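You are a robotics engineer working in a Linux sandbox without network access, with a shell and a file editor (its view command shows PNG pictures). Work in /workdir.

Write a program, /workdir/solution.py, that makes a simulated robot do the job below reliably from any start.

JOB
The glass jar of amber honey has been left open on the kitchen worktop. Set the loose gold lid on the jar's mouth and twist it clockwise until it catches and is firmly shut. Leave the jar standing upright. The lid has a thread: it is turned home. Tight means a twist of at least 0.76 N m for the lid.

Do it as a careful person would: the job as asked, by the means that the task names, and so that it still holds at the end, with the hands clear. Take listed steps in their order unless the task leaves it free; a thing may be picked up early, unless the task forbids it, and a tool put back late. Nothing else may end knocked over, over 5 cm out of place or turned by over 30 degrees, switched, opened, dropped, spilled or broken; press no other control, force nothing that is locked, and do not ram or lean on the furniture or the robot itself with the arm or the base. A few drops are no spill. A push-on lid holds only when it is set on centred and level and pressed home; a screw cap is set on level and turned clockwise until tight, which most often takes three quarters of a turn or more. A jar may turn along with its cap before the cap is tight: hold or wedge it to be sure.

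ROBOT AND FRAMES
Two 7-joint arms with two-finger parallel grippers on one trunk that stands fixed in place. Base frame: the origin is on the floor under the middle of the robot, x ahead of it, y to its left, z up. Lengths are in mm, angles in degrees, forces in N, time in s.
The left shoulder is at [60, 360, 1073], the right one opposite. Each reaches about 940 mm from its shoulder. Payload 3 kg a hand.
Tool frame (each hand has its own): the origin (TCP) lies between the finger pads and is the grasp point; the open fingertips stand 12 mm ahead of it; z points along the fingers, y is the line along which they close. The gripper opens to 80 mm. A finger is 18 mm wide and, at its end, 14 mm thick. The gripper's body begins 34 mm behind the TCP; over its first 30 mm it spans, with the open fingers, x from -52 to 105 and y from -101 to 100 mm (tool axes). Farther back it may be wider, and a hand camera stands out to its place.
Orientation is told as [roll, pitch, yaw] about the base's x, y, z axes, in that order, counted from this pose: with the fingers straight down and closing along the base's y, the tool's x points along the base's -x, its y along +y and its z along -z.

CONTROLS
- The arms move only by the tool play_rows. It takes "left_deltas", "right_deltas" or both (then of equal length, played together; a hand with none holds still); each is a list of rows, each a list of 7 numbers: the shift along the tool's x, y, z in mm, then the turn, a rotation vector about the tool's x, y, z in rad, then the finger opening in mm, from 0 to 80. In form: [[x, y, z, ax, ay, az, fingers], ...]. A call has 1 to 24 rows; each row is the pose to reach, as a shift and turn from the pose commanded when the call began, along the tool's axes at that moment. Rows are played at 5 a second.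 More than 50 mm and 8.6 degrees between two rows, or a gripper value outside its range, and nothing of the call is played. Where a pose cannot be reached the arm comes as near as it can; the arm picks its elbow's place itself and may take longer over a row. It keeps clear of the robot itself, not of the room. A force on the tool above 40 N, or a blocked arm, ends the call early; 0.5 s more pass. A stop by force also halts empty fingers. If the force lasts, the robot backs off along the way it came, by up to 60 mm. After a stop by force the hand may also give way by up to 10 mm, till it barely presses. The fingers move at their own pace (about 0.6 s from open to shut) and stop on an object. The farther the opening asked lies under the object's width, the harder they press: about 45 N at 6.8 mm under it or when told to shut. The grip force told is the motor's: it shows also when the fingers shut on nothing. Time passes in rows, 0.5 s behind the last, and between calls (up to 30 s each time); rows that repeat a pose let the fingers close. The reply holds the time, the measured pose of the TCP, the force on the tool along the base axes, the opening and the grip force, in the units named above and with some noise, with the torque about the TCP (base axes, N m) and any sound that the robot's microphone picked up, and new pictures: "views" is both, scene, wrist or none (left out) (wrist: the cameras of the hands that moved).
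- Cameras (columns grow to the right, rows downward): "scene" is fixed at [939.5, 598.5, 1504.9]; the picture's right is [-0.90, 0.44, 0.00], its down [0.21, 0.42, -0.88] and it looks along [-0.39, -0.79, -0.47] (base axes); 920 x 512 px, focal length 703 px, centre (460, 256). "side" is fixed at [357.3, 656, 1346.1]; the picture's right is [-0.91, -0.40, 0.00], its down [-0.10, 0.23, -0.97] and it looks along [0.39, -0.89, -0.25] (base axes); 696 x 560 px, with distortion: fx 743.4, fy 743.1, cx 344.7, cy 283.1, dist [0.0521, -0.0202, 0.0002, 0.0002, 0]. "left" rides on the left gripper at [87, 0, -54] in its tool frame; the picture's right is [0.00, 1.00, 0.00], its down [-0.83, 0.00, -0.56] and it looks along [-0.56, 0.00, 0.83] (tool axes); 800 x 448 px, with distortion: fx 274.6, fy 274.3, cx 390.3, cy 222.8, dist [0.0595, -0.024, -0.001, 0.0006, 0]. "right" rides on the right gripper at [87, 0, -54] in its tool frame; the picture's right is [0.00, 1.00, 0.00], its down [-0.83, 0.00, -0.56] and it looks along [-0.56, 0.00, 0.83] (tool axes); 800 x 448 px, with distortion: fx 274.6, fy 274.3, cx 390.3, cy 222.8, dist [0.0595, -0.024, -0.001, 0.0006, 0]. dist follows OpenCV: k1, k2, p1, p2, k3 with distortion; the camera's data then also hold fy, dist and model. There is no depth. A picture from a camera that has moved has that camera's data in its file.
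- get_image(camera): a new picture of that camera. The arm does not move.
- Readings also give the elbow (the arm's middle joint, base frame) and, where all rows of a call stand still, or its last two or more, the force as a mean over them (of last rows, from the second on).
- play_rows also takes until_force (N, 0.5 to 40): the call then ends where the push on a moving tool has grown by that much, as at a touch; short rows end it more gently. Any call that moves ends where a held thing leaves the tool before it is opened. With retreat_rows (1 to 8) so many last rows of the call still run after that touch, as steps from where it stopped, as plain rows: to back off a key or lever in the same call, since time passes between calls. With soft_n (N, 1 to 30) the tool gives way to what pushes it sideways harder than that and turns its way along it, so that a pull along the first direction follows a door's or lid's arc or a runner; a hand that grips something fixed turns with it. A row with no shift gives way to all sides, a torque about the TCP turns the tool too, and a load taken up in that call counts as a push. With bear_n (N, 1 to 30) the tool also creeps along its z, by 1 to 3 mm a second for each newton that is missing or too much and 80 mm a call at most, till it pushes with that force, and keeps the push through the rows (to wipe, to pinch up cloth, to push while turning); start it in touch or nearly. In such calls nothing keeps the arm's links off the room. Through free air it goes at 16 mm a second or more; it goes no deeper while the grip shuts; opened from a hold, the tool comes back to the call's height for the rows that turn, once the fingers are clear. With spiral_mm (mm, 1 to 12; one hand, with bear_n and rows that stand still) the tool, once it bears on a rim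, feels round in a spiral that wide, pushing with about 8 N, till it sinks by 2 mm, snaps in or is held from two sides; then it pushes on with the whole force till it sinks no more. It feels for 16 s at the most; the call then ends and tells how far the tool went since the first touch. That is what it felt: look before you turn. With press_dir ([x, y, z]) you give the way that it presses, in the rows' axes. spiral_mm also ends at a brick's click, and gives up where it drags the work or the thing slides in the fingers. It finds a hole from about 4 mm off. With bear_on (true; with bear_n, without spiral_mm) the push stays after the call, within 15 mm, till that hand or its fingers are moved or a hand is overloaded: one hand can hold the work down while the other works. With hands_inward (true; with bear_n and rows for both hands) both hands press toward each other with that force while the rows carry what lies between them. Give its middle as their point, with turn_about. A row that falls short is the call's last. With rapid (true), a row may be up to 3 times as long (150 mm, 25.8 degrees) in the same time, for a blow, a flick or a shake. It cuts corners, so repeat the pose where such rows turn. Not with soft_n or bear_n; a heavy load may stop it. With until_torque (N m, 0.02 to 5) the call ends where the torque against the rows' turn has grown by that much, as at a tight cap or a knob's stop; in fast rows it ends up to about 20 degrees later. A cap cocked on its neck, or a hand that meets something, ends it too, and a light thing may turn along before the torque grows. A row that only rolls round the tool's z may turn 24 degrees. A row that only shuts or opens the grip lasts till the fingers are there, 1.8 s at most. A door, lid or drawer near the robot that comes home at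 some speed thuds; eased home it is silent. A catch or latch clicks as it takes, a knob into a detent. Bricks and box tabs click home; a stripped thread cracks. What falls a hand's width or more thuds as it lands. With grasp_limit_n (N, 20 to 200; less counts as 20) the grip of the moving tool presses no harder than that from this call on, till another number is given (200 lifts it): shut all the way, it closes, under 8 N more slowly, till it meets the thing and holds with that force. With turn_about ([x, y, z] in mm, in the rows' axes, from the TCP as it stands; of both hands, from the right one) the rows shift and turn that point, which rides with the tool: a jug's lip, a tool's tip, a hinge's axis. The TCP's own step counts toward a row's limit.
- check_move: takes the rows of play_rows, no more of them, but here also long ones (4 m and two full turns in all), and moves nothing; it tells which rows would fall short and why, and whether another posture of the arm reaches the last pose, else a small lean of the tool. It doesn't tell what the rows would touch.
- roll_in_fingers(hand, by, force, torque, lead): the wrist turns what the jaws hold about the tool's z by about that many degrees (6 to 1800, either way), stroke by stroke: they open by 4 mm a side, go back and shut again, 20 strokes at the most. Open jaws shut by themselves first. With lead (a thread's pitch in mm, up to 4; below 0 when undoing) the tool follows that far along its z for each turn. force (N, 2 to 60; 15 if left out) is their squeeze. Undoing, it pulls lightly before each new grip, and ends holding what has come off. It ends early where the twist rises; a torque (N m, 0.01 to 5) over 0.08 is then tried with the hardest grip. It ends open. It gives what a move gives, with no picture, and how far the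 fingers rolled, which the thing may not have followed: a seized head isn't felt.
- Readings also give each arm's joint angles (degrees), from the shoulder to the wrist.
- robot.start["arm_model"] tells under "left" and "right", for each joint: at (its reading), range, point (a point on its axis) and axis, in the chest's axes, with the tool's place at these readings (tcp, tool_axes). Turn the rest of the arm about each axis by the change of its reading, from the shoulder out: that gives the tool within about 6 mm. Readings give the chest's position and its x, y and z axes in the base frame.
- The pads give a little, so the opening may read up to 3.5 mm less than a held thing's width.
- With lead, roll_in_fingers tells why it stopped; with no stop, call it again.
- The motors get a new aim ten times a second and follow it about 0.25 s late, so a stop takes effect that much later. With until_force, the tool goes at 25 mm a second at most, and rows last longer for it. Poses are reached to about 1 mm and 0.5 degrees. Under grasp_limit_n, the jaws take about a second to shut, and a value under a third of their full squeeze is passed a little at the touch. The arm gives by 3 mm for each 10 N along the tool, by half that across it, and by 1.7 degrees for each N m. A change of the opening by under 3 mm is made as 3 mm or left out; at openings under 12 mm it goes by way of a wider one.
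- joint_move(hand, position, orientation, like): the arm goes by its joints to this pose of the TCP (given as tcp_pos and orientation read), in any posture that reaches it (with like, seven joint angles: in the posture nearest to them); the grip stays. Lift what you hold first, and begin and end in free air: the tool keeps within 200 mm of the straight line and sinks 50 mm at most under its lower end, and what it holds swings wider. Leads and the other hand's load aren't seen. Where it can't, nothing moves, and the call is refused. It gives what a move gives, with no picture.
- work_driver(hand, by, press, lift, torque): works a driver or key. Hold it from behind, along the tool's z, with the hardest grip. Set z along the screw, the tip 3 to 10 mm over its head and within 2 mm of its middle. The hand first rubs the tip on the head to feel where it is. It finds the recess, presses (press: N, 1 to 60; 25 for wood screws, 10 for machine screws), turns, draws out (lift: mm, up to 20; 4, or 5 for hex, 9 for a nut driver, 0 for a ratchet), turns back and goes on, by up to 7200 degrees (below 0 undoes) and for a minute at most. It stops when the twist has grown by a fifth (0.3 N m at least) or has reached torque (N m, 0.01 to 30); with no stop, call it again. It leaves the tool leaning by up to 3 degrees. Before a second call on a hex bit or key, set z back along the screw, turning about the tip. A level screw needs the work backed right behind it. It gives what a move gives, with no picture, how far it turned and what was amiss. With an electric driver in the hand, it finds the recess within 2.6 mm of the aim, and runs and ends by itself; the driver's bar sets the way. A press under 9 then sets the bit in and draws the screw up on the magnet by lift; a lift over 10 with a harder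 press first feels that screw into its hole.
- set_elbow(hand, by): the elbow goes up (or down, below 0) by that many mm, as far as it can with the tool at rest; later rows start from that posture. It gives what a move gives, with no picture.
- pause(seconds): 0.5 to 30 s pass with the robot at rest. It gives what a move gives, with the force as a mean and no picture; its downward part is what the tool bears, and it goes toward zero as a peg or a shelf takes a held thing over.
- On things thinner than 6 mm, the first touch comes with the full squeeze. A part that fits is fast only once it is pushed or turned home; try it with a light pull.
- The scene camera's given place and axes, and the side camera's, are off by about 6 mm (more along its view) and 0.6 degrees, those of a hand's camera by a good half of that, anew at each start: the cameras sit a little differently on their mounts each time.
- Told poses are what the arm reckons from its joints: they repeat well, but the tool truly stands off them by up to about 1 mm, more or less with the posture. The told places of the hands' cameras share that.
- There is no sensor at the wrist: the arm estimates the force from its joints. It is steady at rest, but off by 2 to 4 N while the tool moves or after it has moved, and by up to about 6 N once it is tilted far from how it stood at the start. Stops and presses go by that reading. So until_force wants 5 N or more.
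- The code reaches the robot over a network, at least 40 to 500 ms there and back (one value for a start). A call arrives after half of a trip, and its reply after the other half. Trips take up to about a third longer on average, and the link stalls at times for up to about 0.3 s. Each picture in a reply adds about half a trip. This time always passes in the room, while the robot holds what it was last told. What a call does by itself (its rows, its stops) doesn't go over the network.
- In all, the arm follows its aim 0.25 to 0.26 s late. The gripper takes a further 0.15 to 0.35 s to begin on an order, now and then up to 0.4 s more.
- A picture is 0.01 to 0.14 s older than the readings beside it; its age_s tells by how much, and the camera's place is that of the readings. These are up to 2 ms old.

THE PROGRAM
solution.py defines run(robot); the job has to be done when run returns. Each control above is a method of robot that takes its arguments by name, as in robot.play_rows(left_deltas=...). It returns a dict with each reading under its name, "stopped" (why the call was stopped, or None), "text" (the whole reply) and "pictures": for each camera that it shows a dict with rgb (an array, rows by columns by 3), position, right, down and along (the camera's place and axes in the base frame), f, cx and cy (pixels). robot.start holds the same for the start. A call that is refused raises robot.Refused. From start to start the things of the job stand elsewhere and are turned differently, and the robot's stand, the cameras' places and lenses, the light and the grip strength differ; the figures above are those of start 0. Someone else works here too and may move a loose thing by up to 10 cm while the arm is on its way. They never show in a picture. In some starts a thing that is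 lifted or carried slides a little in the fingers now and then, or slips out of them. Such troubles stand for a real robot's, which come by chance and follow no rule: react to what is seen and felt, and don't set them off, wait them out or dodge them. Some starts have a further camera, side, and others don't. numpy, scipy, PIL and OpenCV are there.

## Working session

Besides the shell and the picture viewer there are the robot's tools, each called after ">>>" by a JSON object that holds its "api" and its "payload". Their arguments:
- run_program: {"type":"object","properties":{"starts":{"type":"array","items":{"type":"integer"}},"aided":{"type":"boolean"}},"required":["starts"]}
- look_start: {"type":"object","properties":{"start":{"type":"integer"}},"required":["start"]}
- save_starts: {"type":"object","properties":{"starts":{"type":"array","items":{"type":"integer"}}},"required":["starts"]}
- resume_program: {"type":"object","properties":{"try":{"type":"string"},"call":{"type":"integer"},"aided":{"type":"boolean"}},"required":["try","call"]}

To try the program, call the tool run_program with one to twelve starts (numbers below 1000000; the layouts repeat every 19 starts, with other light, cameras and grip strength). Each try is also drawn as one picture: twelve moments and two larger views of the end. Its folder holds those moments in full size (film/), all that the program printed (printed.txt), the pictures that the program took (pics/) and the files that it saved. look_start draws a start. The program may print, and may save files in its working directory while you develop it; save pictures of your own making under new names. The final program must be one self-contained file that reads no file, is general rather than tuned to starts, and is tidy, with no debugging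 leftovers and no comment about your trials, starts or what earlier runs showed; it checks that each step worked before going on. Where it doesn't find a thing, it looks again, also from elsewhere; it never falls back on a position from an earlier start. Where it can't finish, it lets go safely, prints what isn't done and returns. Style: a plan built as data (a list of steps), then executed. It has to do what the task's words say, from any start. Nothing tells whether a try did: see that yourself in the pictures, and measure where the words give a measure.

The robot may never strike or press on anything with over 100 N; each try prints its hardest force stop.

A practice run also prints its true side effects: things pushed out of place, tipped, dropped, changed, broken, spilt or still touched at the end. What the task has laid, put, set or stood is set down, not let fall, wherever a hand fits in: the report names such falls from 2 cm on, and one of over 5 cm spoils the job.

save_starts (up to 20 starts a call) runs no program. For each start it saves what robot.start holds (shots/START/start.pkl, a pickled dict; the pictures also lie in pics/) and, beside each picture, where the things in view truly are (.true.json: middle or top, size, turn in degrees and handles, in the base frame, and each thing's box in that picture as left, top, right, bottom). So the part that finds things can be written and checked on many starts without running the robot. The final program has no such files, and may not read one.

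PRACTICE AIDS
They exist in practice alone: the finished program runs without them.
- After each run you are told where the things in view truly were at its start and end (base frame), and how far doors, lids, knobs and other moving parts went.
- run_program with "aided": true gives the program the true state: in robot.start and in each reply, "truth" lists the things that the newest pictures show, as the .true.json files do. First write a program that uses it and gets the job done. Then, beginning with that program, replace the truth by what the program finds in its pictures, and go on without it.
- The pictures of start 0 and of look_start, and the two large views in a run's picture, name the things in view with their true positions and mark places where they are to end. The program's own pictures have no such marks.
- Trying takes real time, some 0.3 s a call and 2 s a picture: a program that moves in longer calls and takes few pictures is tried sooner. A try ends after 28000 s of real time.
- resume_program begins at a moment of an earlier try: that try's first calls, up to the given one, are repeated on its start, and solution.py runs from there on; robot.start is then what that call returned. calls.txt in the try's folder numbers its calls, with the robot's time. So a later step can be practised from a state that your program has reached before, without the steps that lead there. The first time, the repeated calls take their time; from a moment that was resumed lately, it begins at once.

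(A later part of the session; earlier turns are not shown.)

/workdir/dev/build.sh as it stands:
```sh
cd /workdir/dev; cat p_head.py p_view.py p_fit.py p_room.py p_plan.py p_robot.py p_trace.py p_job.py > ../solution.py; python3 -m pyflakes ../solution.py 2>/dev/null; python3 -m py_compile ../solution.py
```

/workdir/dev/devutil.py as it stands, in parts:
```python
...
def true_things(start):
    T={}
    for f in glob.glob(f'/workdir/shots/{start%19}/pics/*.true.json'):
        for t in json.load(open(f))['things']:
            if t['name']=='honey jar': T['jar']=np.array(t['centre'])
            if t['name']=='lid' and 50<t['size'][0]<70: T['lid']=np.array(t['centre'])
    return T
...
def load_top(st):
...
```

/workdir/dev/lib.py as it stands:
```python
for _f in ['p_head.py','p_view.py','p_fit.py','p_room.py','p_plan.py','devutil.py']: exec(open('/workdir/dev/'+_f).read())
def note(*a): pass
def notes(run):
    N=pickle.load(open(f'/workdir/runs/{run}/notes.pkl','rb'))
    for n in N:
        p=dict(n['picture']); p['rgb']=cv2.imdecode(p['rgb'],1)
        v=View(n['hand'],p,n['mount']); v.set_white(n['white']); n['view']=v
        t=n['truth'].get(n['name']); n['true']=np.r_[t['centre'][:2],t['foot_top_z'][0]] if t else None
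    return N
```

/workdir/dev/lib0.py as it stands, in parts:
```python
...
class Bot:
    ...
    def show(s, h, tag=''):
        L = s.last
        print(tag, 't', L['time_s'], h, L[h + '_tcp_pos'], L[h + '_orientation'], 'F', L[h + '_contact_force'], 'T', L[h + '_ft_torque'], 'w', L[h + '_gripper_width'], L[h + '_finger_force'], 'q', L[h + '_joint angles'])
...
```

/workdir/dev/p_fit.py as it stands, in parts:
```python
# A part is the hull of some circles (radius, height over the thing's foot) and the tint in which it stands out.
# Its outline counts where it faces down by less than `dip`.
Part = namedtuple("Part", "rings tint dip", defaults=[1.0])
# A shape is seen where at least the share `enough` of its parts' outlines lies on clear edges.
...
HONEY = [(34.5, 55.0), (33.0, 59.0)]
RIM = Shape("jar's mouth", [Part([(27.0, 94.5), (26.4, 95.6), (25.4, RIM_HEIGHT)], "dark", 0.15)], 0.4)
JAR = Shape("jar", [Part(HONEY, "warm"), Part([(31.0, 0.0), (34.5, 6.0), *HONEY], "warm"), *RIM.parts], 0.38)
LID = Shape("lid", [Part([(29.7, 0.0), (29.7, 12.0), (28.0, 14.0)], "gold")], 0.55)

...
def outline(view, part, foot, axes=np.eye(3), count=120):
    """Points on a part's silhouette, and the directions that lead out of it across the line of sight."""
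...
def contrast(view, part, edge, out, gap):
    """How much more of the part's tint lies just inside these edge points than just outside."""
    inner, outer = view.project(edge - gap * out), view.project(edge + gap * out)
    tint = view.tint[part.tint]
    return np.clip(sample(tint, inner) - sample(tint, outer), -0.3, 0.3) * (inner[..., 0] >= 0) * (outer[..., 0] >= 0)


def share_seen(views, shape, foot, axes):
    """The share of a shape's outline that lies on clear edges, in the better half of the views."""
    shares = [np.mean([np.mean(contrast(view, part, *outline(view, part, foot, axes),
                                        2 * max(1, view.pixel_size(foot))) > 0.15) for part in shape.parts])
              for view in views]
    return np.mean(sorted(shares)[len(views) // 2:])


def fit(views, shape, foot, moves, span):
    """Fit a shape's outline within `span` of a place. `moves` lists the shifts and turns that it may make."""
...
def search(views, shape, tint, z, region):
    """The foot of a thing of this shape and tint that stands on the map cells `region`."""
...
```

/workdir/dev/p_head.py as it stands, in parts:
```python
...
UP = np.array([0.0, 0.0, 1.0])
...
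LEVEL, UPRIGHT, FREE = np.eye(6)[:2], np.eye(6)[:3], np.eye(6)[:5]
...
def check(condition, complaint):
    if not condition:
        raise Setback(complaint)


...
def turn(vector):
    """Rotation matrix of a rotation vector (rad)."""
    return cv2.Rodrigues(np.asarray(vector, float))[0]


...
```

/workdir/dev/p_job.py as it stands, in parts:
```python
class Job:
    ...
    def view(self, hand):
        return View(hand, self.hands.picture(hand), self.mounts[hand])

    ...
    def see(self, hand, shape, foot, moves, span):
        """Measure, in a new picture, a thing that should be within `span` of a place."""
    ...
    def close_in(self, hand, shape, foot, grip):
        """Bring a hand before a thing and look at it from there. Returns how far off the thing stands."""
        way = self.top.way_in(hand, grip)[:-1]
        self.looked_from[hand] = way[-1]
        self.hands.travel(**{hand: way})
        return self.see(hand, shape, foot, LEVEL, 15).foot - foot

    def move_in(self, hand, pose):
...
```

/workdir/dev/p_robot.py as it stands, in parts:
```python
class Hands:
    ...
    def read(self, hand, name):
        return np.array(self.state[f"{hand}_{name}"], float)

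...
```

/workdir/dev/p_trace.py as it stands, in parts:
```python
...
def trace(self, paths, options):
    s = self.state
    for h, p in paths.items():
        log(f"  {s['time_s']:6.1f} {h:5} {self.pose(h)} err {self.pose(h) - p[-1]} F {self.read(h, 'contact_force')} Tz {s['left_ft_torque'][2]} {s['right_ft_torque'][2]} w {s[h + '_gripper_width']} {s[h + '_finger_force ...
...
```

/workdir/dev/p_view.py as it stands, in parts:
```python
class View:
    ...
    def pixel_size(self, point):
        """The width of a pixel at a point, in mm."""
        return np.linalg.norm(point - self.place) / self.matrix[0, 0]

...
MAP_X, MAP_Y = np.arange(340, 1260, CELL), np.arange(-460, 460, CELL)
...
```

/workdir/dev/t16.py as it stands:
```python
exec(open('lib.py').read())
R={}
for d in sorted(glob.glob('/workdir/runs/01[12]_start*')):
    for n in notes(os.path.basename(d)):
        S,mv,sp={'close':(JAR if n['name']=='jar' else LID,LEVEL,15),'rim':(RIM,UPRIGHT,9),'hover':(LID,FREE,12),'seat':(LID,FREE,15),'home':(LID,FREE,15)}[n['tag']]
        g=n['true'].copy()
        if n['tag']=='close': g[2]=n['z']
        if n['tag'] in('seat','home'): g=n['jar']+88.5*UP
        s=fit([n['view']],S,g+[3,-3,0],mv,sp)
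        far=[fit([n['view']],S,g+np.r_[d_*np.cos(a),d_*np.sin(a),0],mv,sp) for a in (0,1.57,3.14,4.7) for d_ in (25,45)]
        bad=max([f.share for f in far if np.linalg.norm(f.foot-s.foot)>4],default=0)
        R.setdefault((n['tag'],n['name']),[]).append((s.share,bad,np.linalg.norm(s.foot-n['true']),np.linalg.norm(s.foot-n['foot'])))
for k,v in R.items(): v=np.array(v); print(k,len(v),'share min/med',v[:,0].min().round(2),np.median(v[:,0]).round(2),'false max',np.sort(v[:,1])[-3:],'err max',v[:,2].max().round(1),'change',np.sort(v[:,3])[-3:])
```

```bash
cd /workdir/dev; cat > t17.py <<'E'
exec(open('lib.py').read())
D=[]
for d in sorted(glob.glob('/workdir/runs/01[12]_start*')):
    for n in notes(os.path.basename(d)):
        S,mv,sp={'close':(JAR if n['name']=='jar' else LID,LEVEL,15),'rim':(RIM,UPRIGHT,9),'hover':(LID,FREE,12),'seat':(LID,FREE,15),'home':(LID,FREE,15)}[n['tag']]
        g=n['true'].copy()
        if n['tag']=='close': g[2]=n['z']
        if n['tag'] in('seat','home'): g=n['jar']+88.5*UP
        s=fit([n['view']],S,g+[3,-3,0],mv,sp)
        far=[fit([n['view']],S,g+np.r_[d_*np.cos(a),d_*np.sin(a),0],mv,sp) for a in (0,1.57,3.14,4.7) for d_ in (25,45)]
        far=[f for f in far if np.linalg.norm(f.foot-s.foot)>4]
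        D.append((n,S,s,far))
def ax(s):
    a=np.cross(UP,s.axis); return turn(a)
def sh(v,S,s,gap,thr):
    return np.mean([np.mean(contrast(v,p,*outline(v,p,s.foot,ax(s)),gap(v.pixel_size(s.foot)))>thr) for p in S.parts])
for gname,gap in [('2mm',lambda p:2*max(1,p)),('2px',lambda p:2*p),('3px',lambda p:3*p),('1.5px',lambda p:1.5*p)]:
  for thr in (.05,.08,.11,.15):
    R={}
    for n,S,s,far in D:
        v=n['view']
        R.setdefault((n['tag'],n['name']),[]).append((sh(v,S,s,gap,thr),max([sh(v,S,f,gap,thr) for f in far],default=0)))
    print(gname,thr,' | '.join(f"{k[0]}{k[1]} {np.min(np.array(v)[:,0]):.2f}/{np.median(np.array(v)[:,0]):.2f} v {np.max(np.array(v)[:,1]):.2f}/{np.median(np.array(v)[:,1]):.2f}" for k,v in R.items()))
E
time python3 t17.py
```

```text
2mm 0.05 closejar 0.61/0.76 v 0.72/0.49 | rimjar 0.49/0.66 v 0.61/0.51 | closelid 0.97/1.00 v 0.74/0.67 | hoverlid 0.94/0.98 v 0.76/0.64 | seatlid 0.91/0.94 v 0.87/0.84 | homelid 0.89/0.93 v 0.74/0.69
2mm 0.08 closejar 0.59/0.71 v 0.68/0.45 | rimjar 0.41/0.60 v 0.55/0.47 | closelid 0.93/1.00 v 0.68/0.62 | hoverlid 0.93/0.98 v 0.68/0.62 | seatlid 0.90/0.92 v 0.84/0.81 | homelid 0.87/0.93 v 0.70/0.65
2mm 0.11 closejar 0.54/0.69 v 0.61/0.40 | rimjar 0.38/0.56 v 0.53/0.46 | closelid 0.88/1.00 v 0.66/0.58 | hoverlid 0.93/0.97 v 0.67/0.58 | seatlid 0.87/0.91 v 0.82/0.78 | homelid 0.84/0.92 v 0.64/0.61
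2mm 0.15 closejar 0.49/0.64 v 0.52/0.35 | rimjar 0.36/0.53 v 0.49/0.42 | closelid 0.83/1.00 v 0.62/0.57 | hoverlid 0.85/0.97 v 0.65/0.53 | seatlid 0.85/0.90 v 0.78/0.74 | homelid 0.77/0.92 v 0.61/0.55
2px 0.05 closejar 0.64/0.76 v 0.67/0.48 | rimjar 0.80/0.94 v 0.70/0.55 | closelid 0.93/1.00 v 0.63/0.54 | hoverlid 0.82/0.91 v 0.72/0.47 | seatlid 0.68/0.85 v 0.75/0.69 | homelid 0.77/0.88 v 0.64/0.62
2px 0.08 closejar 0.59/0.71 v 0.60/0.43 | rimjar 0.74/0.91 v 0.66/0.51 | closelid 0.89/1.00 v 0.57/0.49 | hoverlid 0.81/0.88 v 0.69/0.43 | seatlid 0.67/0.82 v 0.72/0.66 | homelid 0.76/0.86 v 0.62/0.57
2px 0.11 closejar 0.54/0.66 v 0.52/0.39 | rimjar 0.66/0.91 v 0.63/0.48 | closelid 0.84/1.00 v 0.53/0.46 | hoverlid 0.78/0.85 v 0.57/0.38 | seatlid 0.66/0.80 v 0.72/0.62 | homelid 0.74/0.82 v 0.57/0.55
2px 0.15 closejar 0.47/0.59 v 0.44/0.33 | rimjar 0.61/0.88 v 0.57/0.46 | closelid 0.83/1.00 v 0.49/0.41 | hoverlid 0.74/0.81 v 0.48/0.33 | seatlid 0.63/0.76 v 0.67/0.57 | homelid 0.70/0.81 v 0.53/0.51
3px 0.05 closejar 0.61/0.76 v 0.76/0.52 | rimjar 0.51/0.77 v 0.71/0.52 | closelid 0.96/1.00 v 0.72/0.64 | hoverlid 0.84/0.95 v 0.74/0.54 | seatlid 0.78/0.89 v 0.78/0.73 | homelid 0.80/0.92 v 0.69/0.63
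3px 0.08 closejar 0.59/0.72 v 0.72/0.46 | rimjar 0.50/0.72 v 0.64/0.49 | closelid 0.93/1.00 v 0.66/0.60 | hoverlid 0.83/0.94 v 0.70/0.47 | seatlid 0.73/0.87 v 0.77/0.68 | homelid 0.79/0.90 v 0.66/0.60
3px 0.11 closejar 0.55/0.69 v 0.66/0.41 | rimjar 0.47/0.67 v 0.60/0.47 | closelid 0.88/1.00 v 0.62/0.57 | hoverlid 0.82/0.90 v 0.64/0.41 | seatlid 0.70/0.83 v 0.75/0.65 | homelid 0.78/0.87 v 0.60/0.57
3px 0.15 closejar 0.46/0.64 v 0.61/0.35 | rimjar 0.40/0.61 v 0.58/0.44 | closelid 0.84/1.00 v 0.61/0.55 | hoverlid 0.81/0.86 v 0.54/0.37 | seatlid 0.70/0.82 v 0.74/0.63 | homelid 0.78/0.85 v 0.56/0.53
1.5px 0.05 closejar 0.63/0.75 v 0.64/0.46 | rimjar 0.87/0.95 v 0.67/0.52 | closelid 0.90/1.00 v 0.54/0.48 | hoverlid 0.78/0.88 v 0.69/0.44 | seatlid 0.64/0.83 v 0.72/0.67 | homelid 0.77/0.86 v 0.62/0.58
1.5px 0.08 closejar 0.57/0.70 v 0.54/0.39 | rimjar 0.86/0.95 v 0.64/0.50 | closelid 0.88/1.00 v 0.49/0.42 | hoverlid 0.75/0.85 v 0.66/0.40 | seatlid 0.62/0.79 v 0.69/0.61 | homelid 0.73/0.82 v 0.60/0.57
1.5px 0.11 closejar 0.50/0.65 v 0.45/0.34 | rimjar 0.81/0.94 v 0.57/0.45 | closelid 0.84/1.00 v 0.47/0.38 | hoverlid 0.72/0.82 v 0.52/0.35 | seatlid 0.58/0.75 v 0.66/0.57 | homelid 0.72/0.81 v 0.58/0.53
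1.5px 0.15 closejar 0.46/0.58 v 0.35/0.29 | rimjar 0.80/0.91 v 0.55/0.43 | closelid 0.70/0.97 v 0.44/0.36 | hoverlid 0.71/0.78 v 0.44/0.31 | seatlid 0.52/0.69 v 0.62/0.53 | homelid 0.67/0.76 v 0.53/0.50
real	0m27.692s
user	0m26.626s
sys	0m1.115s
```

```bash
cd /workdir/dev; cat t13.py t15.py t9.py; ls cache | head; ls /workdir/shots | head -50
```

```text
exec(open('lib.py').read())
from multiprocessing import Pool
def one(st):
    V,W=load_top(st); T=true_things(st); region=W.area & ndimage.binary_dilation(W.bare, iterations=25); out=f'{st:2d}'
    for views in (V,V[-2:]):
        for name,S,t in (('jar',JAR,'amber'),('lid',LID,'gold')):
            f,s=search(views,S,t,W.z,region); out+=f' | {name} {np.round((f-T[name])[:2],1)} {s:.2f}'
            r2=region&(np.hypot(MAP_X[:,None]-T[name][0],MAP_Y-T[name][1])>90)
            f,s=search(views,S,t,W.z,r2); out+=f' (false {s:.2f})'
    return out
with Pool(6) as p: print('\n'.join(p.map(one,range(19))))
exec(open('lib.py').read())
from multiprocessing import Pool
def match(view, shape, foot, axes, thr, tol):
    out_=[]
    for part in shape:
        edge,out=outline(view,part,foot,axes)
        gap=max(tol,2*view.grain_size(foot))
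        out_.append(np.mean(contrast(view,part,edge[None],out,gap)>thr))
    return np.mean(out_)
VAR=[(0.1,2),(0.15,2),(0.25,2),(0.15,3),(0.25,3)]
def cands(views,shape,tint,z,region):
    height = shape[0].rings[-1][1] - 3
    cells = plane(z + height, 2)
    votes = sum(sample(view.tint[tint], view.project(cells)) for view in views) / len(views)
    votes = cv2.GaussianBlur(votes, (0, 0), 4) * region[::2, ::2]
    peaks = np.argwhere((votes == ndimage.maximum_filter(votes, 11)) & (votes > 0.04))
    return [fit(views, shape, cells[i, j] - height * UP, span=36) for i, j in sorted(peaks, key=lambda peak: -votes[tuple(peak)])[:8]]
def one(st):
    V,W=load_top(st); T=true_things(st); region=W.area & ndimage.binary_dilation(W.bare, iterations=25); R=[]
    for views in (V,V[-6:]):
        for name,S,t in (('jar',JAR,'amber'),('lid',LID,'gold')):
            tr=np.zeros(len(VAR)+1); fa=tr.copy(); rank=-1
            for k,(f,ax,sh) in enumerate(cands(views,S,t,W.z,region)):
                sc=[np.sort(s)[len(s)//2:].mean() for s in [sh]+[[match(v,S,f,ax,*p) for v in views] for p in VAR]]
                if np.linalg.norm((f-T[name])[:2])<6: tr=np.maximum(tr,sc); rank=k if rank<0 else rank
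                else: fa=np.maximum(fa,sc)
            R.append((tr,fa,tr*0+rank))
    return R
with Pool(2) as p: R=np.array(p.map(one,range(19)))
for k,name in enumerate(['jar10','lid10','jar6','lid6']): print(name,'true min',R[:,k,0].min(0),'false max',R[:,k,1].max(0),'rank',R[:,k,2,0])
for f in ('p_head.py','p_view.py','p_fit.py','p_room.py','p_plan.py','devutil.py'): exec(open(f).read())
np.set_printoptions(precision=0)
out=[]
for st in range(19):
    V,W=load_top(st); T=true_things(st); z=W.z
    jar=np.r_[T['jar'][:2],z]; lid=np.r_[T['lid'][:2],z]; W.leave_out([jar,lid])
    t=time.time(); L=next(layouts(W,jar,lid),None)
    if L is None: print(st,'NONE'); continue
    spot=jar+(L.carry.route[-1] if L.carry else 0); spot[2]=z
    others = np.r_[standing(JAR_BALLS, spot), balls_and_reach("right", L.hold)[0]]
    r1=W.room_along("left", W.way_in("left", L.pick) + way_across(L.pick, spot, L.hold)[:2], others)
    r2=W.room_along("right", W.way_in("right", L.hold), standing(LID_BALLS, lid))
    r3=W.room_along(L.carry.hand, W.way_in(L.carry.hand, L.carry.grip), NOTHING) if L.carry else 0
    print(st,W.edge,'jar',jar[:2],'lid',lid[:2],'hold',L.hold,'pick',L.pick[3:],'carry',L.carry and (L.carry.hand,L.carry.grip[3:],L.carry.route[1]),np.array([r1,r2,r3]),round(time.time()-t,1))
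    hm=(W.solid*(W.voxels[...,2]-z))[...,:32].max(2)
    a=cv2.applyColorMap(cv2.resize(hm.astype(np.uint8),(345,345),interpolation=cv2.INTER_NEAREST),cv2.COLORMAP_JET)[::-1,::-1].copy()
    px=lambda p:(int((460-p[1])*3/8),int((1260-p[0])*3/8))
    for h,g,c in [('right',L.hold,(0,255,0)),('left',L.pick,(0,255,255))]+([(L.carry.hand,L.carry.grip,(255,0,255))] if L.carry else []):
        for b in balls_and_reach(h,g)[0]: cv2.circle(a,px(b),int(b[3]*3/8),c,1)
    for p in (jar,lid,spot): cv2.circle(a,px(p),12,(255,255,255),2)
    cv2.putText(a,str(st),(5,335),0,0.7,(255,255,255),2); out.append(a)
cv2.imwrite('a.png',tile(out,5))
0.pkl
1.pkl
10.pkl
11.pkl
12.pkl
13.pkl
14.pkl
15.pkl
16.pkl
17.pkl
0
1
10
11
12
13
14
15
16
17
18
2
3
4
5
6
7
8
9
```

```bash
cd /workdir/dev; python3 - <<'E'
s=open('p_fit.py').read()
s=s.replace('''# Its outline counts where it faces down by less than `dip`.
Part = namedtuple("Part", "rings tint dip", defaults=[1.0])''','''# Its outline counts where it faces down by less than `dip`, and may be blurred over `blur` mm.
Part = namedtuple("Part", "rings tint dip blur", defaults=[1.0, 2.0])''')
s=s.replace('"dark", 0.15)], 0.4)','"dark", 0.15, 0.5)], 0.6)')
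s=s.replace('"gold")], 0.55)','"gold")], 0.65)')
s=s.replace('''2 * max(1, view.pixel_size(foot))) > 0.15) for part in shape.parts])''','''max(part.blur, 1.6 * view.pixel_size(foot))) > 0.15) for part in shape.parts])''')
open('p_fit.py','w').write(s)
E
cat > t13.py <<'E'
exec(open('lib.py').read())
from multiprocessing import Pool
import builtins
last={}
def note(job,tag,view,shape,seen): last['s']=seen
def one(st):
    V,W=load_top(st); T=true_things(st); region=W.area; out=f'{st:2d}'
    for views in (V,V[-6:]):
        for name,S,t in (('jar',JAR,'amber'),('lid',LID,'gold')):
            try: search(views,S,t,W.z,region)
            except Setback: out+='MISS'
            s=last['s']; out+=f' | {name} {np.round((s.foot-T[name])[:2],1)} {s.share:.2f}'
            r2=region&(np.hypot(MAP_X[:,None]-T[name][0],MAP_Y-T[name][1])>90)
            try: search(views,S,t,W.z,r2); out+='FALSE'
            except Setback: pass
            out+=f" (false {last['s'].share if last['s'] else 0:.2f})"
    return out
with Pool(3) as p: print('\n'.join(p.map(one,range(19))))
E
cat devutil.py; nproc; time python3 t13.py; python3 t16.py
```

```text
import json,glob,pickle,time,os,sys
np.set_printoptions(precision=2, suppress=True, linewidth=200)
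def loadpic(path):
    c=json.load(open(path.replace('.png','.json')))
    for k in ('position','right','down','along'): c[k]=np.array(c[k])
    c['rgb']=cv2.imread(path)[:,:,::-1].copy(); return c
def wrist_files(run):
    return [f for f in sorted(glob.glob(f'/workdir/runs/{run}/pics/*.png')) if f.endswith(('left.png','right.png'))]
def hand_of(f): return 'left' if f.endswith('left.png') else 'right'
def true_things(start):
    T={}
    for f in glob.glob(f'/workdir/shots/{start%19}/pics/*.true.json'):
        for t in json.load(open(f))['things']:
            if t['name']=='honey jar': T['jar']=np.array(t['centre'])
            if t['name']=='lid' and 50<t['size'][0]<70: T['lid']=np.array(t['centre'])
    return T
def white_of(v,z=910):
    px=v.project(plane(z,5)[20:70,15:75]); s=sample(v.log,px)[px[...,0]>=0]
    s=s[abs(s[:,1]-s[:,2]-0.15)<0.15]
    return np.median(s-s.mean(1,keepdims=True),0).astype(np.float32)
def draw(v,shape,foot,axes=np.eye(3),size=300,im=None):
    e=np.concatenate([outline(v,p,foot,axes)[0][0] for p in shape.parts]); px=v.project(e); px=px[px[:,0]>=0]
    if not len(px): return np.zeros((size,size,3),np.uint8)
    c=(px.max(0)+px.min(0))/2; s=size/(np.ptp(px,axis=0).max()*1.5+10)
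    M=np.array([[s,0,size/2-s*c[0]],[0,s,size/2-s*c[1]]])
    im=cv2.warpAffine(v.picture['rgb'][:,:,::-1],M,(size,size),flags=cv2.INTER_CUBIC)
    for p in px[::2]*s+M[:,2]: cv2.circle(im,tuple(np.round(p).astype(int)),1,(0,255,0),-1)
    return im
def tile(ims,cols):
    ims=list(ims)
    while len(ims)%cols: ims.append(np.zeros_like(ims[0]))
    return np.vstack([np.hstack(ims[k:k+cols]) for k in range(0,len(ims),cols)])
def survey_run(st): return f'008_start{st}' if st<10 else f'009_start{st}'
def load_survey(st):
    run=survey_run(st); V=[View(hand_of(f),loadpic(f),np.zeros(6)) for f in wrist_files(run)]
    c=f'/workdir/dev/cache/{st}.pkl'
    if not os.path.exists(c):
        z,m=calibrate(V,905); seen=bare_worktop(V,z)
        pickle.dump((z,m,[(v.place,v.axes) for v in V],seen),open(c,'wb'))
    z,m,P,seen=pickle.load(open(c,'rb'))
    for v,(p,a) in zip(V,P): v.place,v.axes=p,a
    return V,z,m,seen
def load_top(st):
    V,z,m,seen=load_survey(st); c=f'/workdir/dev/cache/top{st}.pkl'
    if not os.path.exists(c):
        W=Worktop(V,z); d=dict(W.__dict__); d['voxels']=None; pickle.dump(d,open(c,'wb'))
    W=Worktop.__new__(Worktop); W.__dict__.update(pickle.load(open(c,'rb')))
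    W.voxels=np.stack(np.meshgrid(MAP_X[::4], MAP_Y[::4], z + np.arange(4, 500, VOXEL), indexing="ij"), -1)
    for v in V: v.set_white(W.white[v.hand])
    return V,W
2
 0 | jar [-0.4  0.2] 0.70 (false 0.13) | lid [2.  0.3] 1.00 (false 0.36) | jar [-0.9  0.3] 0.77 (false 0.12) | lid [1.7 0.1] 1.00 (false 0.39)
 1 | jar [ 0.4 -1.3] 0.64 (false 0.15) | lid [ 2.6 -0.6] 1.00 (false 0.40) | jar [-0.4 -1.4] 0.68 (false 0.14) | lid [0.1 1.4] 0.99 (false 0.38)
 2 | jar [ 0.5 -1.1] 0.61 (false 0.13) | lid [2.1 1.5] 0.99 (false 0.40) | jar [ 0.  -0.9] 0.65 (false 0.17) | lid [1.9 1.5] 0.99 (false 0.39)
 3 | jar [ 0.1 -0.1] 0.60 (false 0.14) | lid [1.  1.5] 1.00 (false 0.38) | jar [-0.2 -0.2] 0.65 (false 0.16) | lid [1.2 1.4] 0.99 (false 0.34)
 4 | jar [ 0.  -0.7] 0.67 (false 0.14) | lid [ 1.9 -0.2] 1.00 (false 0.38) | jar [-0.4 -0.7] 0.73 (false 0.18) | lid [-0.9 -1.7] 0.99 (false 0.41)
 5 | jar [ 0.3 -0.3] 0.72 (false 0.17) | lid [-0.3 -0.6] 0.97 (false 0.36) | jar [-0.2 -0.2] 0.73 (false 0.15) | lid [-0.5 -0.8] 0.97 (false 0.41)
 6 | jar [1.  0.1] 0.57 (false 0.20) | lid [ 0.5 -3.4] 0.84 (false 0.37) | jar [ 0.4 -0.3] 0.62 (false 0.18) | lid [ 3.2 -1.5] 0.93 (false 0.39)
 7 | jar [-0.1 -1.6] 0.63 (false 0.17) | lid [ 0.3 -3.5] 0.97 (false 0.41) | jar [-0.5 -1.5] 0.69 (false 0.21) | lid [-0.7 -2.3] 1.00 (false 0.45)
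 8 | jar [ 1.4 -0.3] 0.65 (false 0.17) | lid [ 1.2 -0.9] 1.00 (false 0.35) | jar [ 1.1 -0.3] 0.69 (false 0.15) | lid [ 1.2 -0.4] 1.00 (false 0.36)
 9 | jar [-0.6 -0.2] 0.68 (false 0.21) | lid [1.2 0.3] 1.00 (false 0.40) | jar [-1.  0.] 0.71 (false 0.21) | lid [-0.2 -0.1] 1.00 (false 0.36)
10 | jar [ 1.  -0.4] 0.59 (false 0.24) | lid [3.8 0.3] 0.97 (false 0.42) | jar [ 0.3 -0.5] 0.62 (false 0.26) | lid [3.1 0.5] 0.96 (false 0.36)
11 | jar [ 0.5 -1.7] 0.64 (false 0.22) | lid [1.1 0.1] 1.00 (false 0.44) | jar [ 0.1 -1.3] 0.69 (false 0.16) | lid [2.1 1.1] 1.00 (false 0.40)
12 | jar [ 1.  -0.5] 0.58 (false 0.17) | lid [3.4 0.2] 1.00 (false 0.37) | jar [ 0.5 -0.2] 0.61 (false 0.23) | lid [3.3 0.3] 1.00 (false 0.39)
13 | jar [-1.3 -0.8] 0.58 (false 0.21) | lid [ 1.2 -1.8] 0.99 (false 0.38) | jar [-1.5 -0.8] 0.61 (false 0.26) | lid [1.5 0.2] 0.99 (false 0.36)
14 | jar [ 0.4 -1.2] 0.69 (false 0.19) | lid [ 0.7 -0.5] 1.00 (false 0.37) | jar [-0.3 -0.6] 0.70 (false 0.27) | lid [ 0.5 -0.9] 1.00 (false 0.40)
15 | jar [ 2.1 -1.7] 0.66 (false 0.12) | lid [2.  1.2] 1.00 (false 0.37) | jar [ 1.9 -1.4] 0.73 (false 0.17) | lid [1.9 1.4] 1.00 (false 0.38)
16 | jar [0.9 0.5] 0.62 (false 0.14) | lid [1.6 0.3] 1.00 (false 0.42) | jar [0.5 1.2] 0.64 (false 0.17) | lid [-0.3  0.7] 1.00 (false 0.34)
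17 | jar [-0.  -0.5] 0.68 (false 0.16) | lid [ 2.2 -0.4] 1.00 (false 0.34) | jar [-0.4 -0.3] 0.74 (false 0.26) | lid [2.5 0.1] 1.00 (false 0.39)
18 | jar [-0.  -0.5] 0.71 (false 0.15) | lid [ 0.2 -1.4] 1.00 (false 0.37) | jar [-0.4 -0.3] 0.74 (false 0.13) | lid [-1.3 -1.3] 0.96 (false 0.46)
('close', 'jar') 28 share min/med 0.51 0.67 false max [0.44 0.46 0.46] err max 2.7 change [23.02 23.19 23.77]
('rim', 'jar') 22 share min/med 0.77 0.91 false max [0.53 0.53 0.55] err max 2.5 change [0.07 0.08 0.16]
('close', 'lid') 11 share min/med 0.83 1.0 false max [0.58 0.6  0.62] err max 2.9 change [0.13 0.15 0.86]
('hover', 'lid') 32 share min/med 0.85 0.97 false max [0.62 0.65 0.66] err max 3.2 change [0.53 0.64 1.13]
('seat', 'lid') 11 share min/med 0.85 0.9 false max [0.75 0.75 0.77] err max 3.4 change [0.64 0.67 3.29]
('home', 'lid') 11 share min/med 0.77 0.9 false max [0.57 0.58 0.6 ] err max 3.0 change [0.84 0.93 1.41]
real	0m58.608s
user	1m54.807s
sys	0m1.017s
```

```bash
cd /workdir/dev; cat > t18.py <<'E'
exec(open('lib.py').read())
R={}
for d in sorted(glob.glob('/workdir/runs/01[12]_start*')):
    for n in notes(os.path.basename(d)):
        if n['tag']!='close': continue
        S=JAR if n['name']=='jar' else LID
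        g=n['true'].copy(); g[2]=n['z']
        s=fit([n['view']],S,g+[3,-3,0],LEVEL,48)
        if np.linalg.norm(s.foot-n['foot'])>3: print(d,n['name'],n['hand'],s.foot,n['foot'],n['true'])
        bad=0
        for a in np.arange(0,6.2,.785):
            for d_ in (20,30,45,60,80,100):
                g2=g+np.r_[d_*np.cos(a),d_*np.sin(a),0]
                f=fit([n['view']],S,g2,LEVEL,48)
                if np.linalg.norm(f.foot-g2)<15 and np.linalg.norm(f.foot-s.foot)>4: bad=max(bad,f.share)
        R.setdefault((n['tag'],n['name']),[]).append((s.share,bad,np.linalg.norm(s.foot-n['true'])))
for k,v in R.items(): v=np.array(v); print(k,len(v),'share min/med',v[:,0].min().round(2),np.median(v[:,0]).round(2),'false max',np.sort(v[:,1])[-3:],'err max',v[:,2].max().round(1))
E
time python3 t18.py
```

```text
/workdir/runs/011_start1 jar right [726.49 -60.21 909.15] [731.75 -72.66 909.15] [726. -59. 910.]
/workdir/runs/011_start1 jar right [725.08 -58.16 909.15] [726.35 -62.31 909.15] [726. -59. 910.]
/workdir/runs/011_start4 jar right [805.71  78.24 910.6 ] [800.84  76.93 910.6 ] [806.  76. 910.]
/workdir/runs/012_start11 jar right [ 836.34 -115.    909.68] [ 813.25 -117.77  909.68] [ 835. -115.  910.]
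/workdir/runs/012_start11 jar right [ 836.01 -115.18  909.68] [ 813.21 -118.25  909.68] [ 835. -115.  910.]
/workdir/runs/012_start11 jar right [ 835.92 -115.36  909.68] [ 813.21 -119.25  909.68] [ 835. -115.  910.]
/workdir/runs/012_start11 jar right [ 836.38 -115.08  909.68] [ 812.87 -118.27  909.68] [ 835. -115.  910.]
/workdir/runs/012_start11 jar right [705.72 -69.74 909.68] [704.89 -72.78 909.68] [705. -70. 910.]
/workdir/runs/012_start2 jar right [ 678.88 -100.05  909.13] [ 679.23 -104.68  909.13] [678. -99. 910.]
/workdir/runs/012_start5 jar right [600.28 -66.07 910.13] [599.2  -79.49 910.13] [600. -65. 910.]
/workdir/runs/012_start5 jar right [600.76 -66.11 910.13] [599.63 -69.99 910.13] [600. -65. 910.]
/workdir/runs/012_start6 jar right [824.95  56.14 910.11] [819.39  54.4  910.11] [823.  55. 910.]
('close', 'jar') 28 share min/med 0.5 0.67 false max [0.13 0.14 0.19] err max 2.8
('close', 'lid') 11 share min/med 0.84 1.0 false max [0. 0. 0.] err max 2.9
real	0m38.216s
user	0m38.260s
sys	0m0.144s
```

```bash
cd /workdir/dev; python3 - <<'E'
s=open('p_job.py').read()
s=s.replace('''        return self.see(hand, shape, foot, LEVEL, 15).foot - foot
''','''        off = self.see(hand, shape, foot, LEVEL, 48).foot - foot
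        check(np.linalg.norm(off) < 15, f"the {shape.name} has been moved")
        return off
''')
open('p_job.py','w').write(s)
s=open('p_fit.py').read()
s=s.replace('"dark", 0.15, 0.5)], 0.6)','"dark", 0.15, 0.5)], 0.58)').replace('*RIM.parts], 0.38)','*RIM.parts], 0.35)').replace('"gold")], 0.65)','"gold")], 0.6)')
open('p_fit.py','w').write(s)
E
cat > show.sh <<'E'
#!/bin/sh
# usage: show.sh run-prefix [pattern]
for d in /workdir/runs/$1*; do echo "#### $d $(tail -n 4 $d/trace.txt | grep -m1 -oE '^ +[0-9]+\.[0-9]')"; grep -E "${2:-SEE (see|done)|twist|released|Could|TEXT}" $d/trace.txt | cut -c1-190 | awk '/^twist/{printf "%s ", $2; next} {print}'; done
E
sh build.sh
```

```text
(no output)
```

>>> {"api": "run_program", "payload": {"starts": [7,12,13,14], "aided": true}}

```text
start 7: the program ran to its end; ended at 382 s after 182 calls; force stops 0; side effects: none; picture: runs/018_start7/film.png
truly, at the start (base frame, mm): honey jar middle [705.0, -181.0, 958.0], turned -12.0 degrees; lid middle [838.0, 230.0, 1111.0], turned -100.0 degrees; shelf stable milk carton middle [838.0, 230.0, 1011.0], turned -100.0 degrees; lid middle [768.0, 40.0, 917.0], turned 90.0 degrees
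truly, at the end (base frame, mm): honey jar middle [674.0, -98.0, 958.0], turned -20.0 degrees; lid middle [674.0, -98.0, 1003.0], turned 128.0 degrees; lid middle [838.0, 230.0, 1111.0], turned -100.0 degrees; shelf stable milk carton middle [838.0, 230.0, 1011.0], turned -100.0 degrees
truly, parts that move: kettle lid turns from 0 (shut) to 82 (open) degrees: -0 at the start, -0 to -0 on the way, -0 at the end; kettle switch turns from 0 (shut) to 14 (open) degrees: 0 at the start, 0 to 0 on the way, 0 at the end
Could not bring the jar within reach of both hands: the move was stopped: stopped in row 10 (right hand): the held thing left the tool; the commanded pose is now the measured one.
Could not tighten the lid: the lid has jammed before it is home.
Could not see that the lid sits level: the lid does not sit level over the mouth.
Could not set the lid on the mouth: the left hand fell short of its goal.
Could not find the jar and the lid: the lid is not to be seen.
Could not find the jar and the lid: the lid is not to be seen.
Could not find the jar and the lid: the lid is not to be seen.
Could not find the jar and the lid: the lid is not to be seen.
Not done: find the jar and the lid; choose where to work; bring the jar within reach of both hands; hold the jar; bring the lid over the jar; set the lid on the mouth; see that the lid sits level; turn the lid until it catches; tighten the lid; let go of the jar; see that the shut jar stands.

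start 12: the program ran to its end; ended at 176 s after 89 calls; force stops 0; side effects: none; picture: runs/018_start12/film.png
truly, at the start (base frame, mm): honey jar middle [843.0, -86.0, 958.0], turned 28.0 degrees; lid middle [888.0, 230.0, 1111.0], turned -100.0 degrees; shelf stable milk carton middle [888.0, 230.0, 1011.0], turned -100.0 degrees; lid middle [849.0, 40.0, 917.0], turned 90.0 degrees
truly, at the end (base frame, mm): honey jar middle [693.0, -96.0, 958.0], turned 19.0 degrees; lid middle [693.0, -96.0, 1002.0], turned 111.0 degrees; lid middle [888.0, 230.0, 1111.0], turned -100.0 degrees; shelf stable milk carton middle [888.0, 230.0, 1011.0], turned -100.0 degrees
truly, parts that move: kettle lid turns from 0 (shut) to 82 (open) degrees: -0 at the start, -0 to -0 on the way, -0 at the end; kettle switch turns from 0 (shut) to 14 (open) degrees: 0 at the start, 0 to 0 on the way, 0 at the end
The jar stands upright, and its lid is shut with a twist of 1.31 N m.

start 13: the program ran to its end; ended at 189 s after 94 calls; force stops 0; side effects: none; picture: runs/018_start13/film.png
truly, at the start (base frame, mm): honey jar middle [748.0, -163.0, 958.0], turned -29.0 degrees; lid middle [788.0, 230.0, 1111.0], turned -100.0 degrees; lid middle [680.0, 90.0, 917.0], turned 90.0 degrees; shelf stable milk carton middle [788.0, 230.0, 1011.0], turned -100.0 degrees; kettle lid middle [979.0, 65.0, 1125.0], turned to -0.0 degrees (shut 0.0, open 82.0); kettle switch middle [881.0, 12.0, 948.0], turned to 0.0 degrees (shut 0.0, open 14.0)
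truly, at the end (base frame, mm): honey jar middle [655.0, -102.0, 958.0], turned -30.0 degrees; lid middle [655.0, -102.0, 1003.0], turned 132.0 degrees; lid middle [788.0, 230.0, 1111.0], turned -100.0 degrees; shelf stable milk carton middle [788.0, 230.0, 1011.0], turned -100.0 degrees; tumbler middle [900.0, -280.0, 956.0], turned 90.0 degrees
truly, parts that move: kettle lid turns from 0 (shut) to 82 (open) degrees: -0 at the start, -0 to -0 on the way, -0 at the end; kettle switch turns from 0 (shut) to 14 (open) degrees: 0 at the start, 0 to 0 on the way, 0 at the end
The jar stands upright, and its lid is shut with a twist of 1.24 N m.

start 14: the program ran to its end; ended at 165 s after 85 calls; force stops 0; side effects: none; picture: runs/018_start14/film.png
truly, at the start (base frame, mm): honey jar middle [755.0, -7.0, 958.0], turned -153.0 degrees; lid middle [738.0, 230.0, 1111.0], turned -100.0 degrees; shelf stable milk carton middle [738.0, 230.0, 1011.0], turned -100.0 degrees; kettle lid middle [928.0, 65.0, 1125.0], turned to -0.0 degrees (shut 0.0, open 82.0); lid middle [571.0, 40.0, 917.0], turned 90.0 degrees; tumbler middle [791.0, -330.0, 956.0], turned 90.0 degrees; kettle switch middle [831.0, 13.0, 948.0], turned to 0.0 degrees (shut 0.0, open 14.0); kettle middle [928.0, 37.0, 1024.0], turned -90.0 degrees
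truly, at the end (base frame, mm): honey jar middle [602.0, -68.0, 958.0], turned -155.0 degrees; lid middle [738.0, 230.0, 1111.0], turned -100.0 degrees; lid middle [602.0, -68.0, 1003.0], turned -171.0 degrees; shelf stable milk carton middle [738.0, 230.0, 1011.0], turned -100.0 degrees; tumbler middle [791.0, -330.0, 956.0], turned 90.0 degrees
truly, parts that move: kettle lid turns from 0 (shut) to 82 (open) degrees: -0 at the start, -0 to -0 on the way, -0 at the end; kettle switch turns from 0 (shut) to 14 (open) degrees: 0 at the start, 0 to 0 on the way, 0 at the end; kitchen unit cupboard door turns from 0 (shut) to 94 (open) degrees: 0 at the start, 0 to 0 on the way, 0 at the end
The jar stands upright, and its lid is shut with a twist of 1.33 N m.
```

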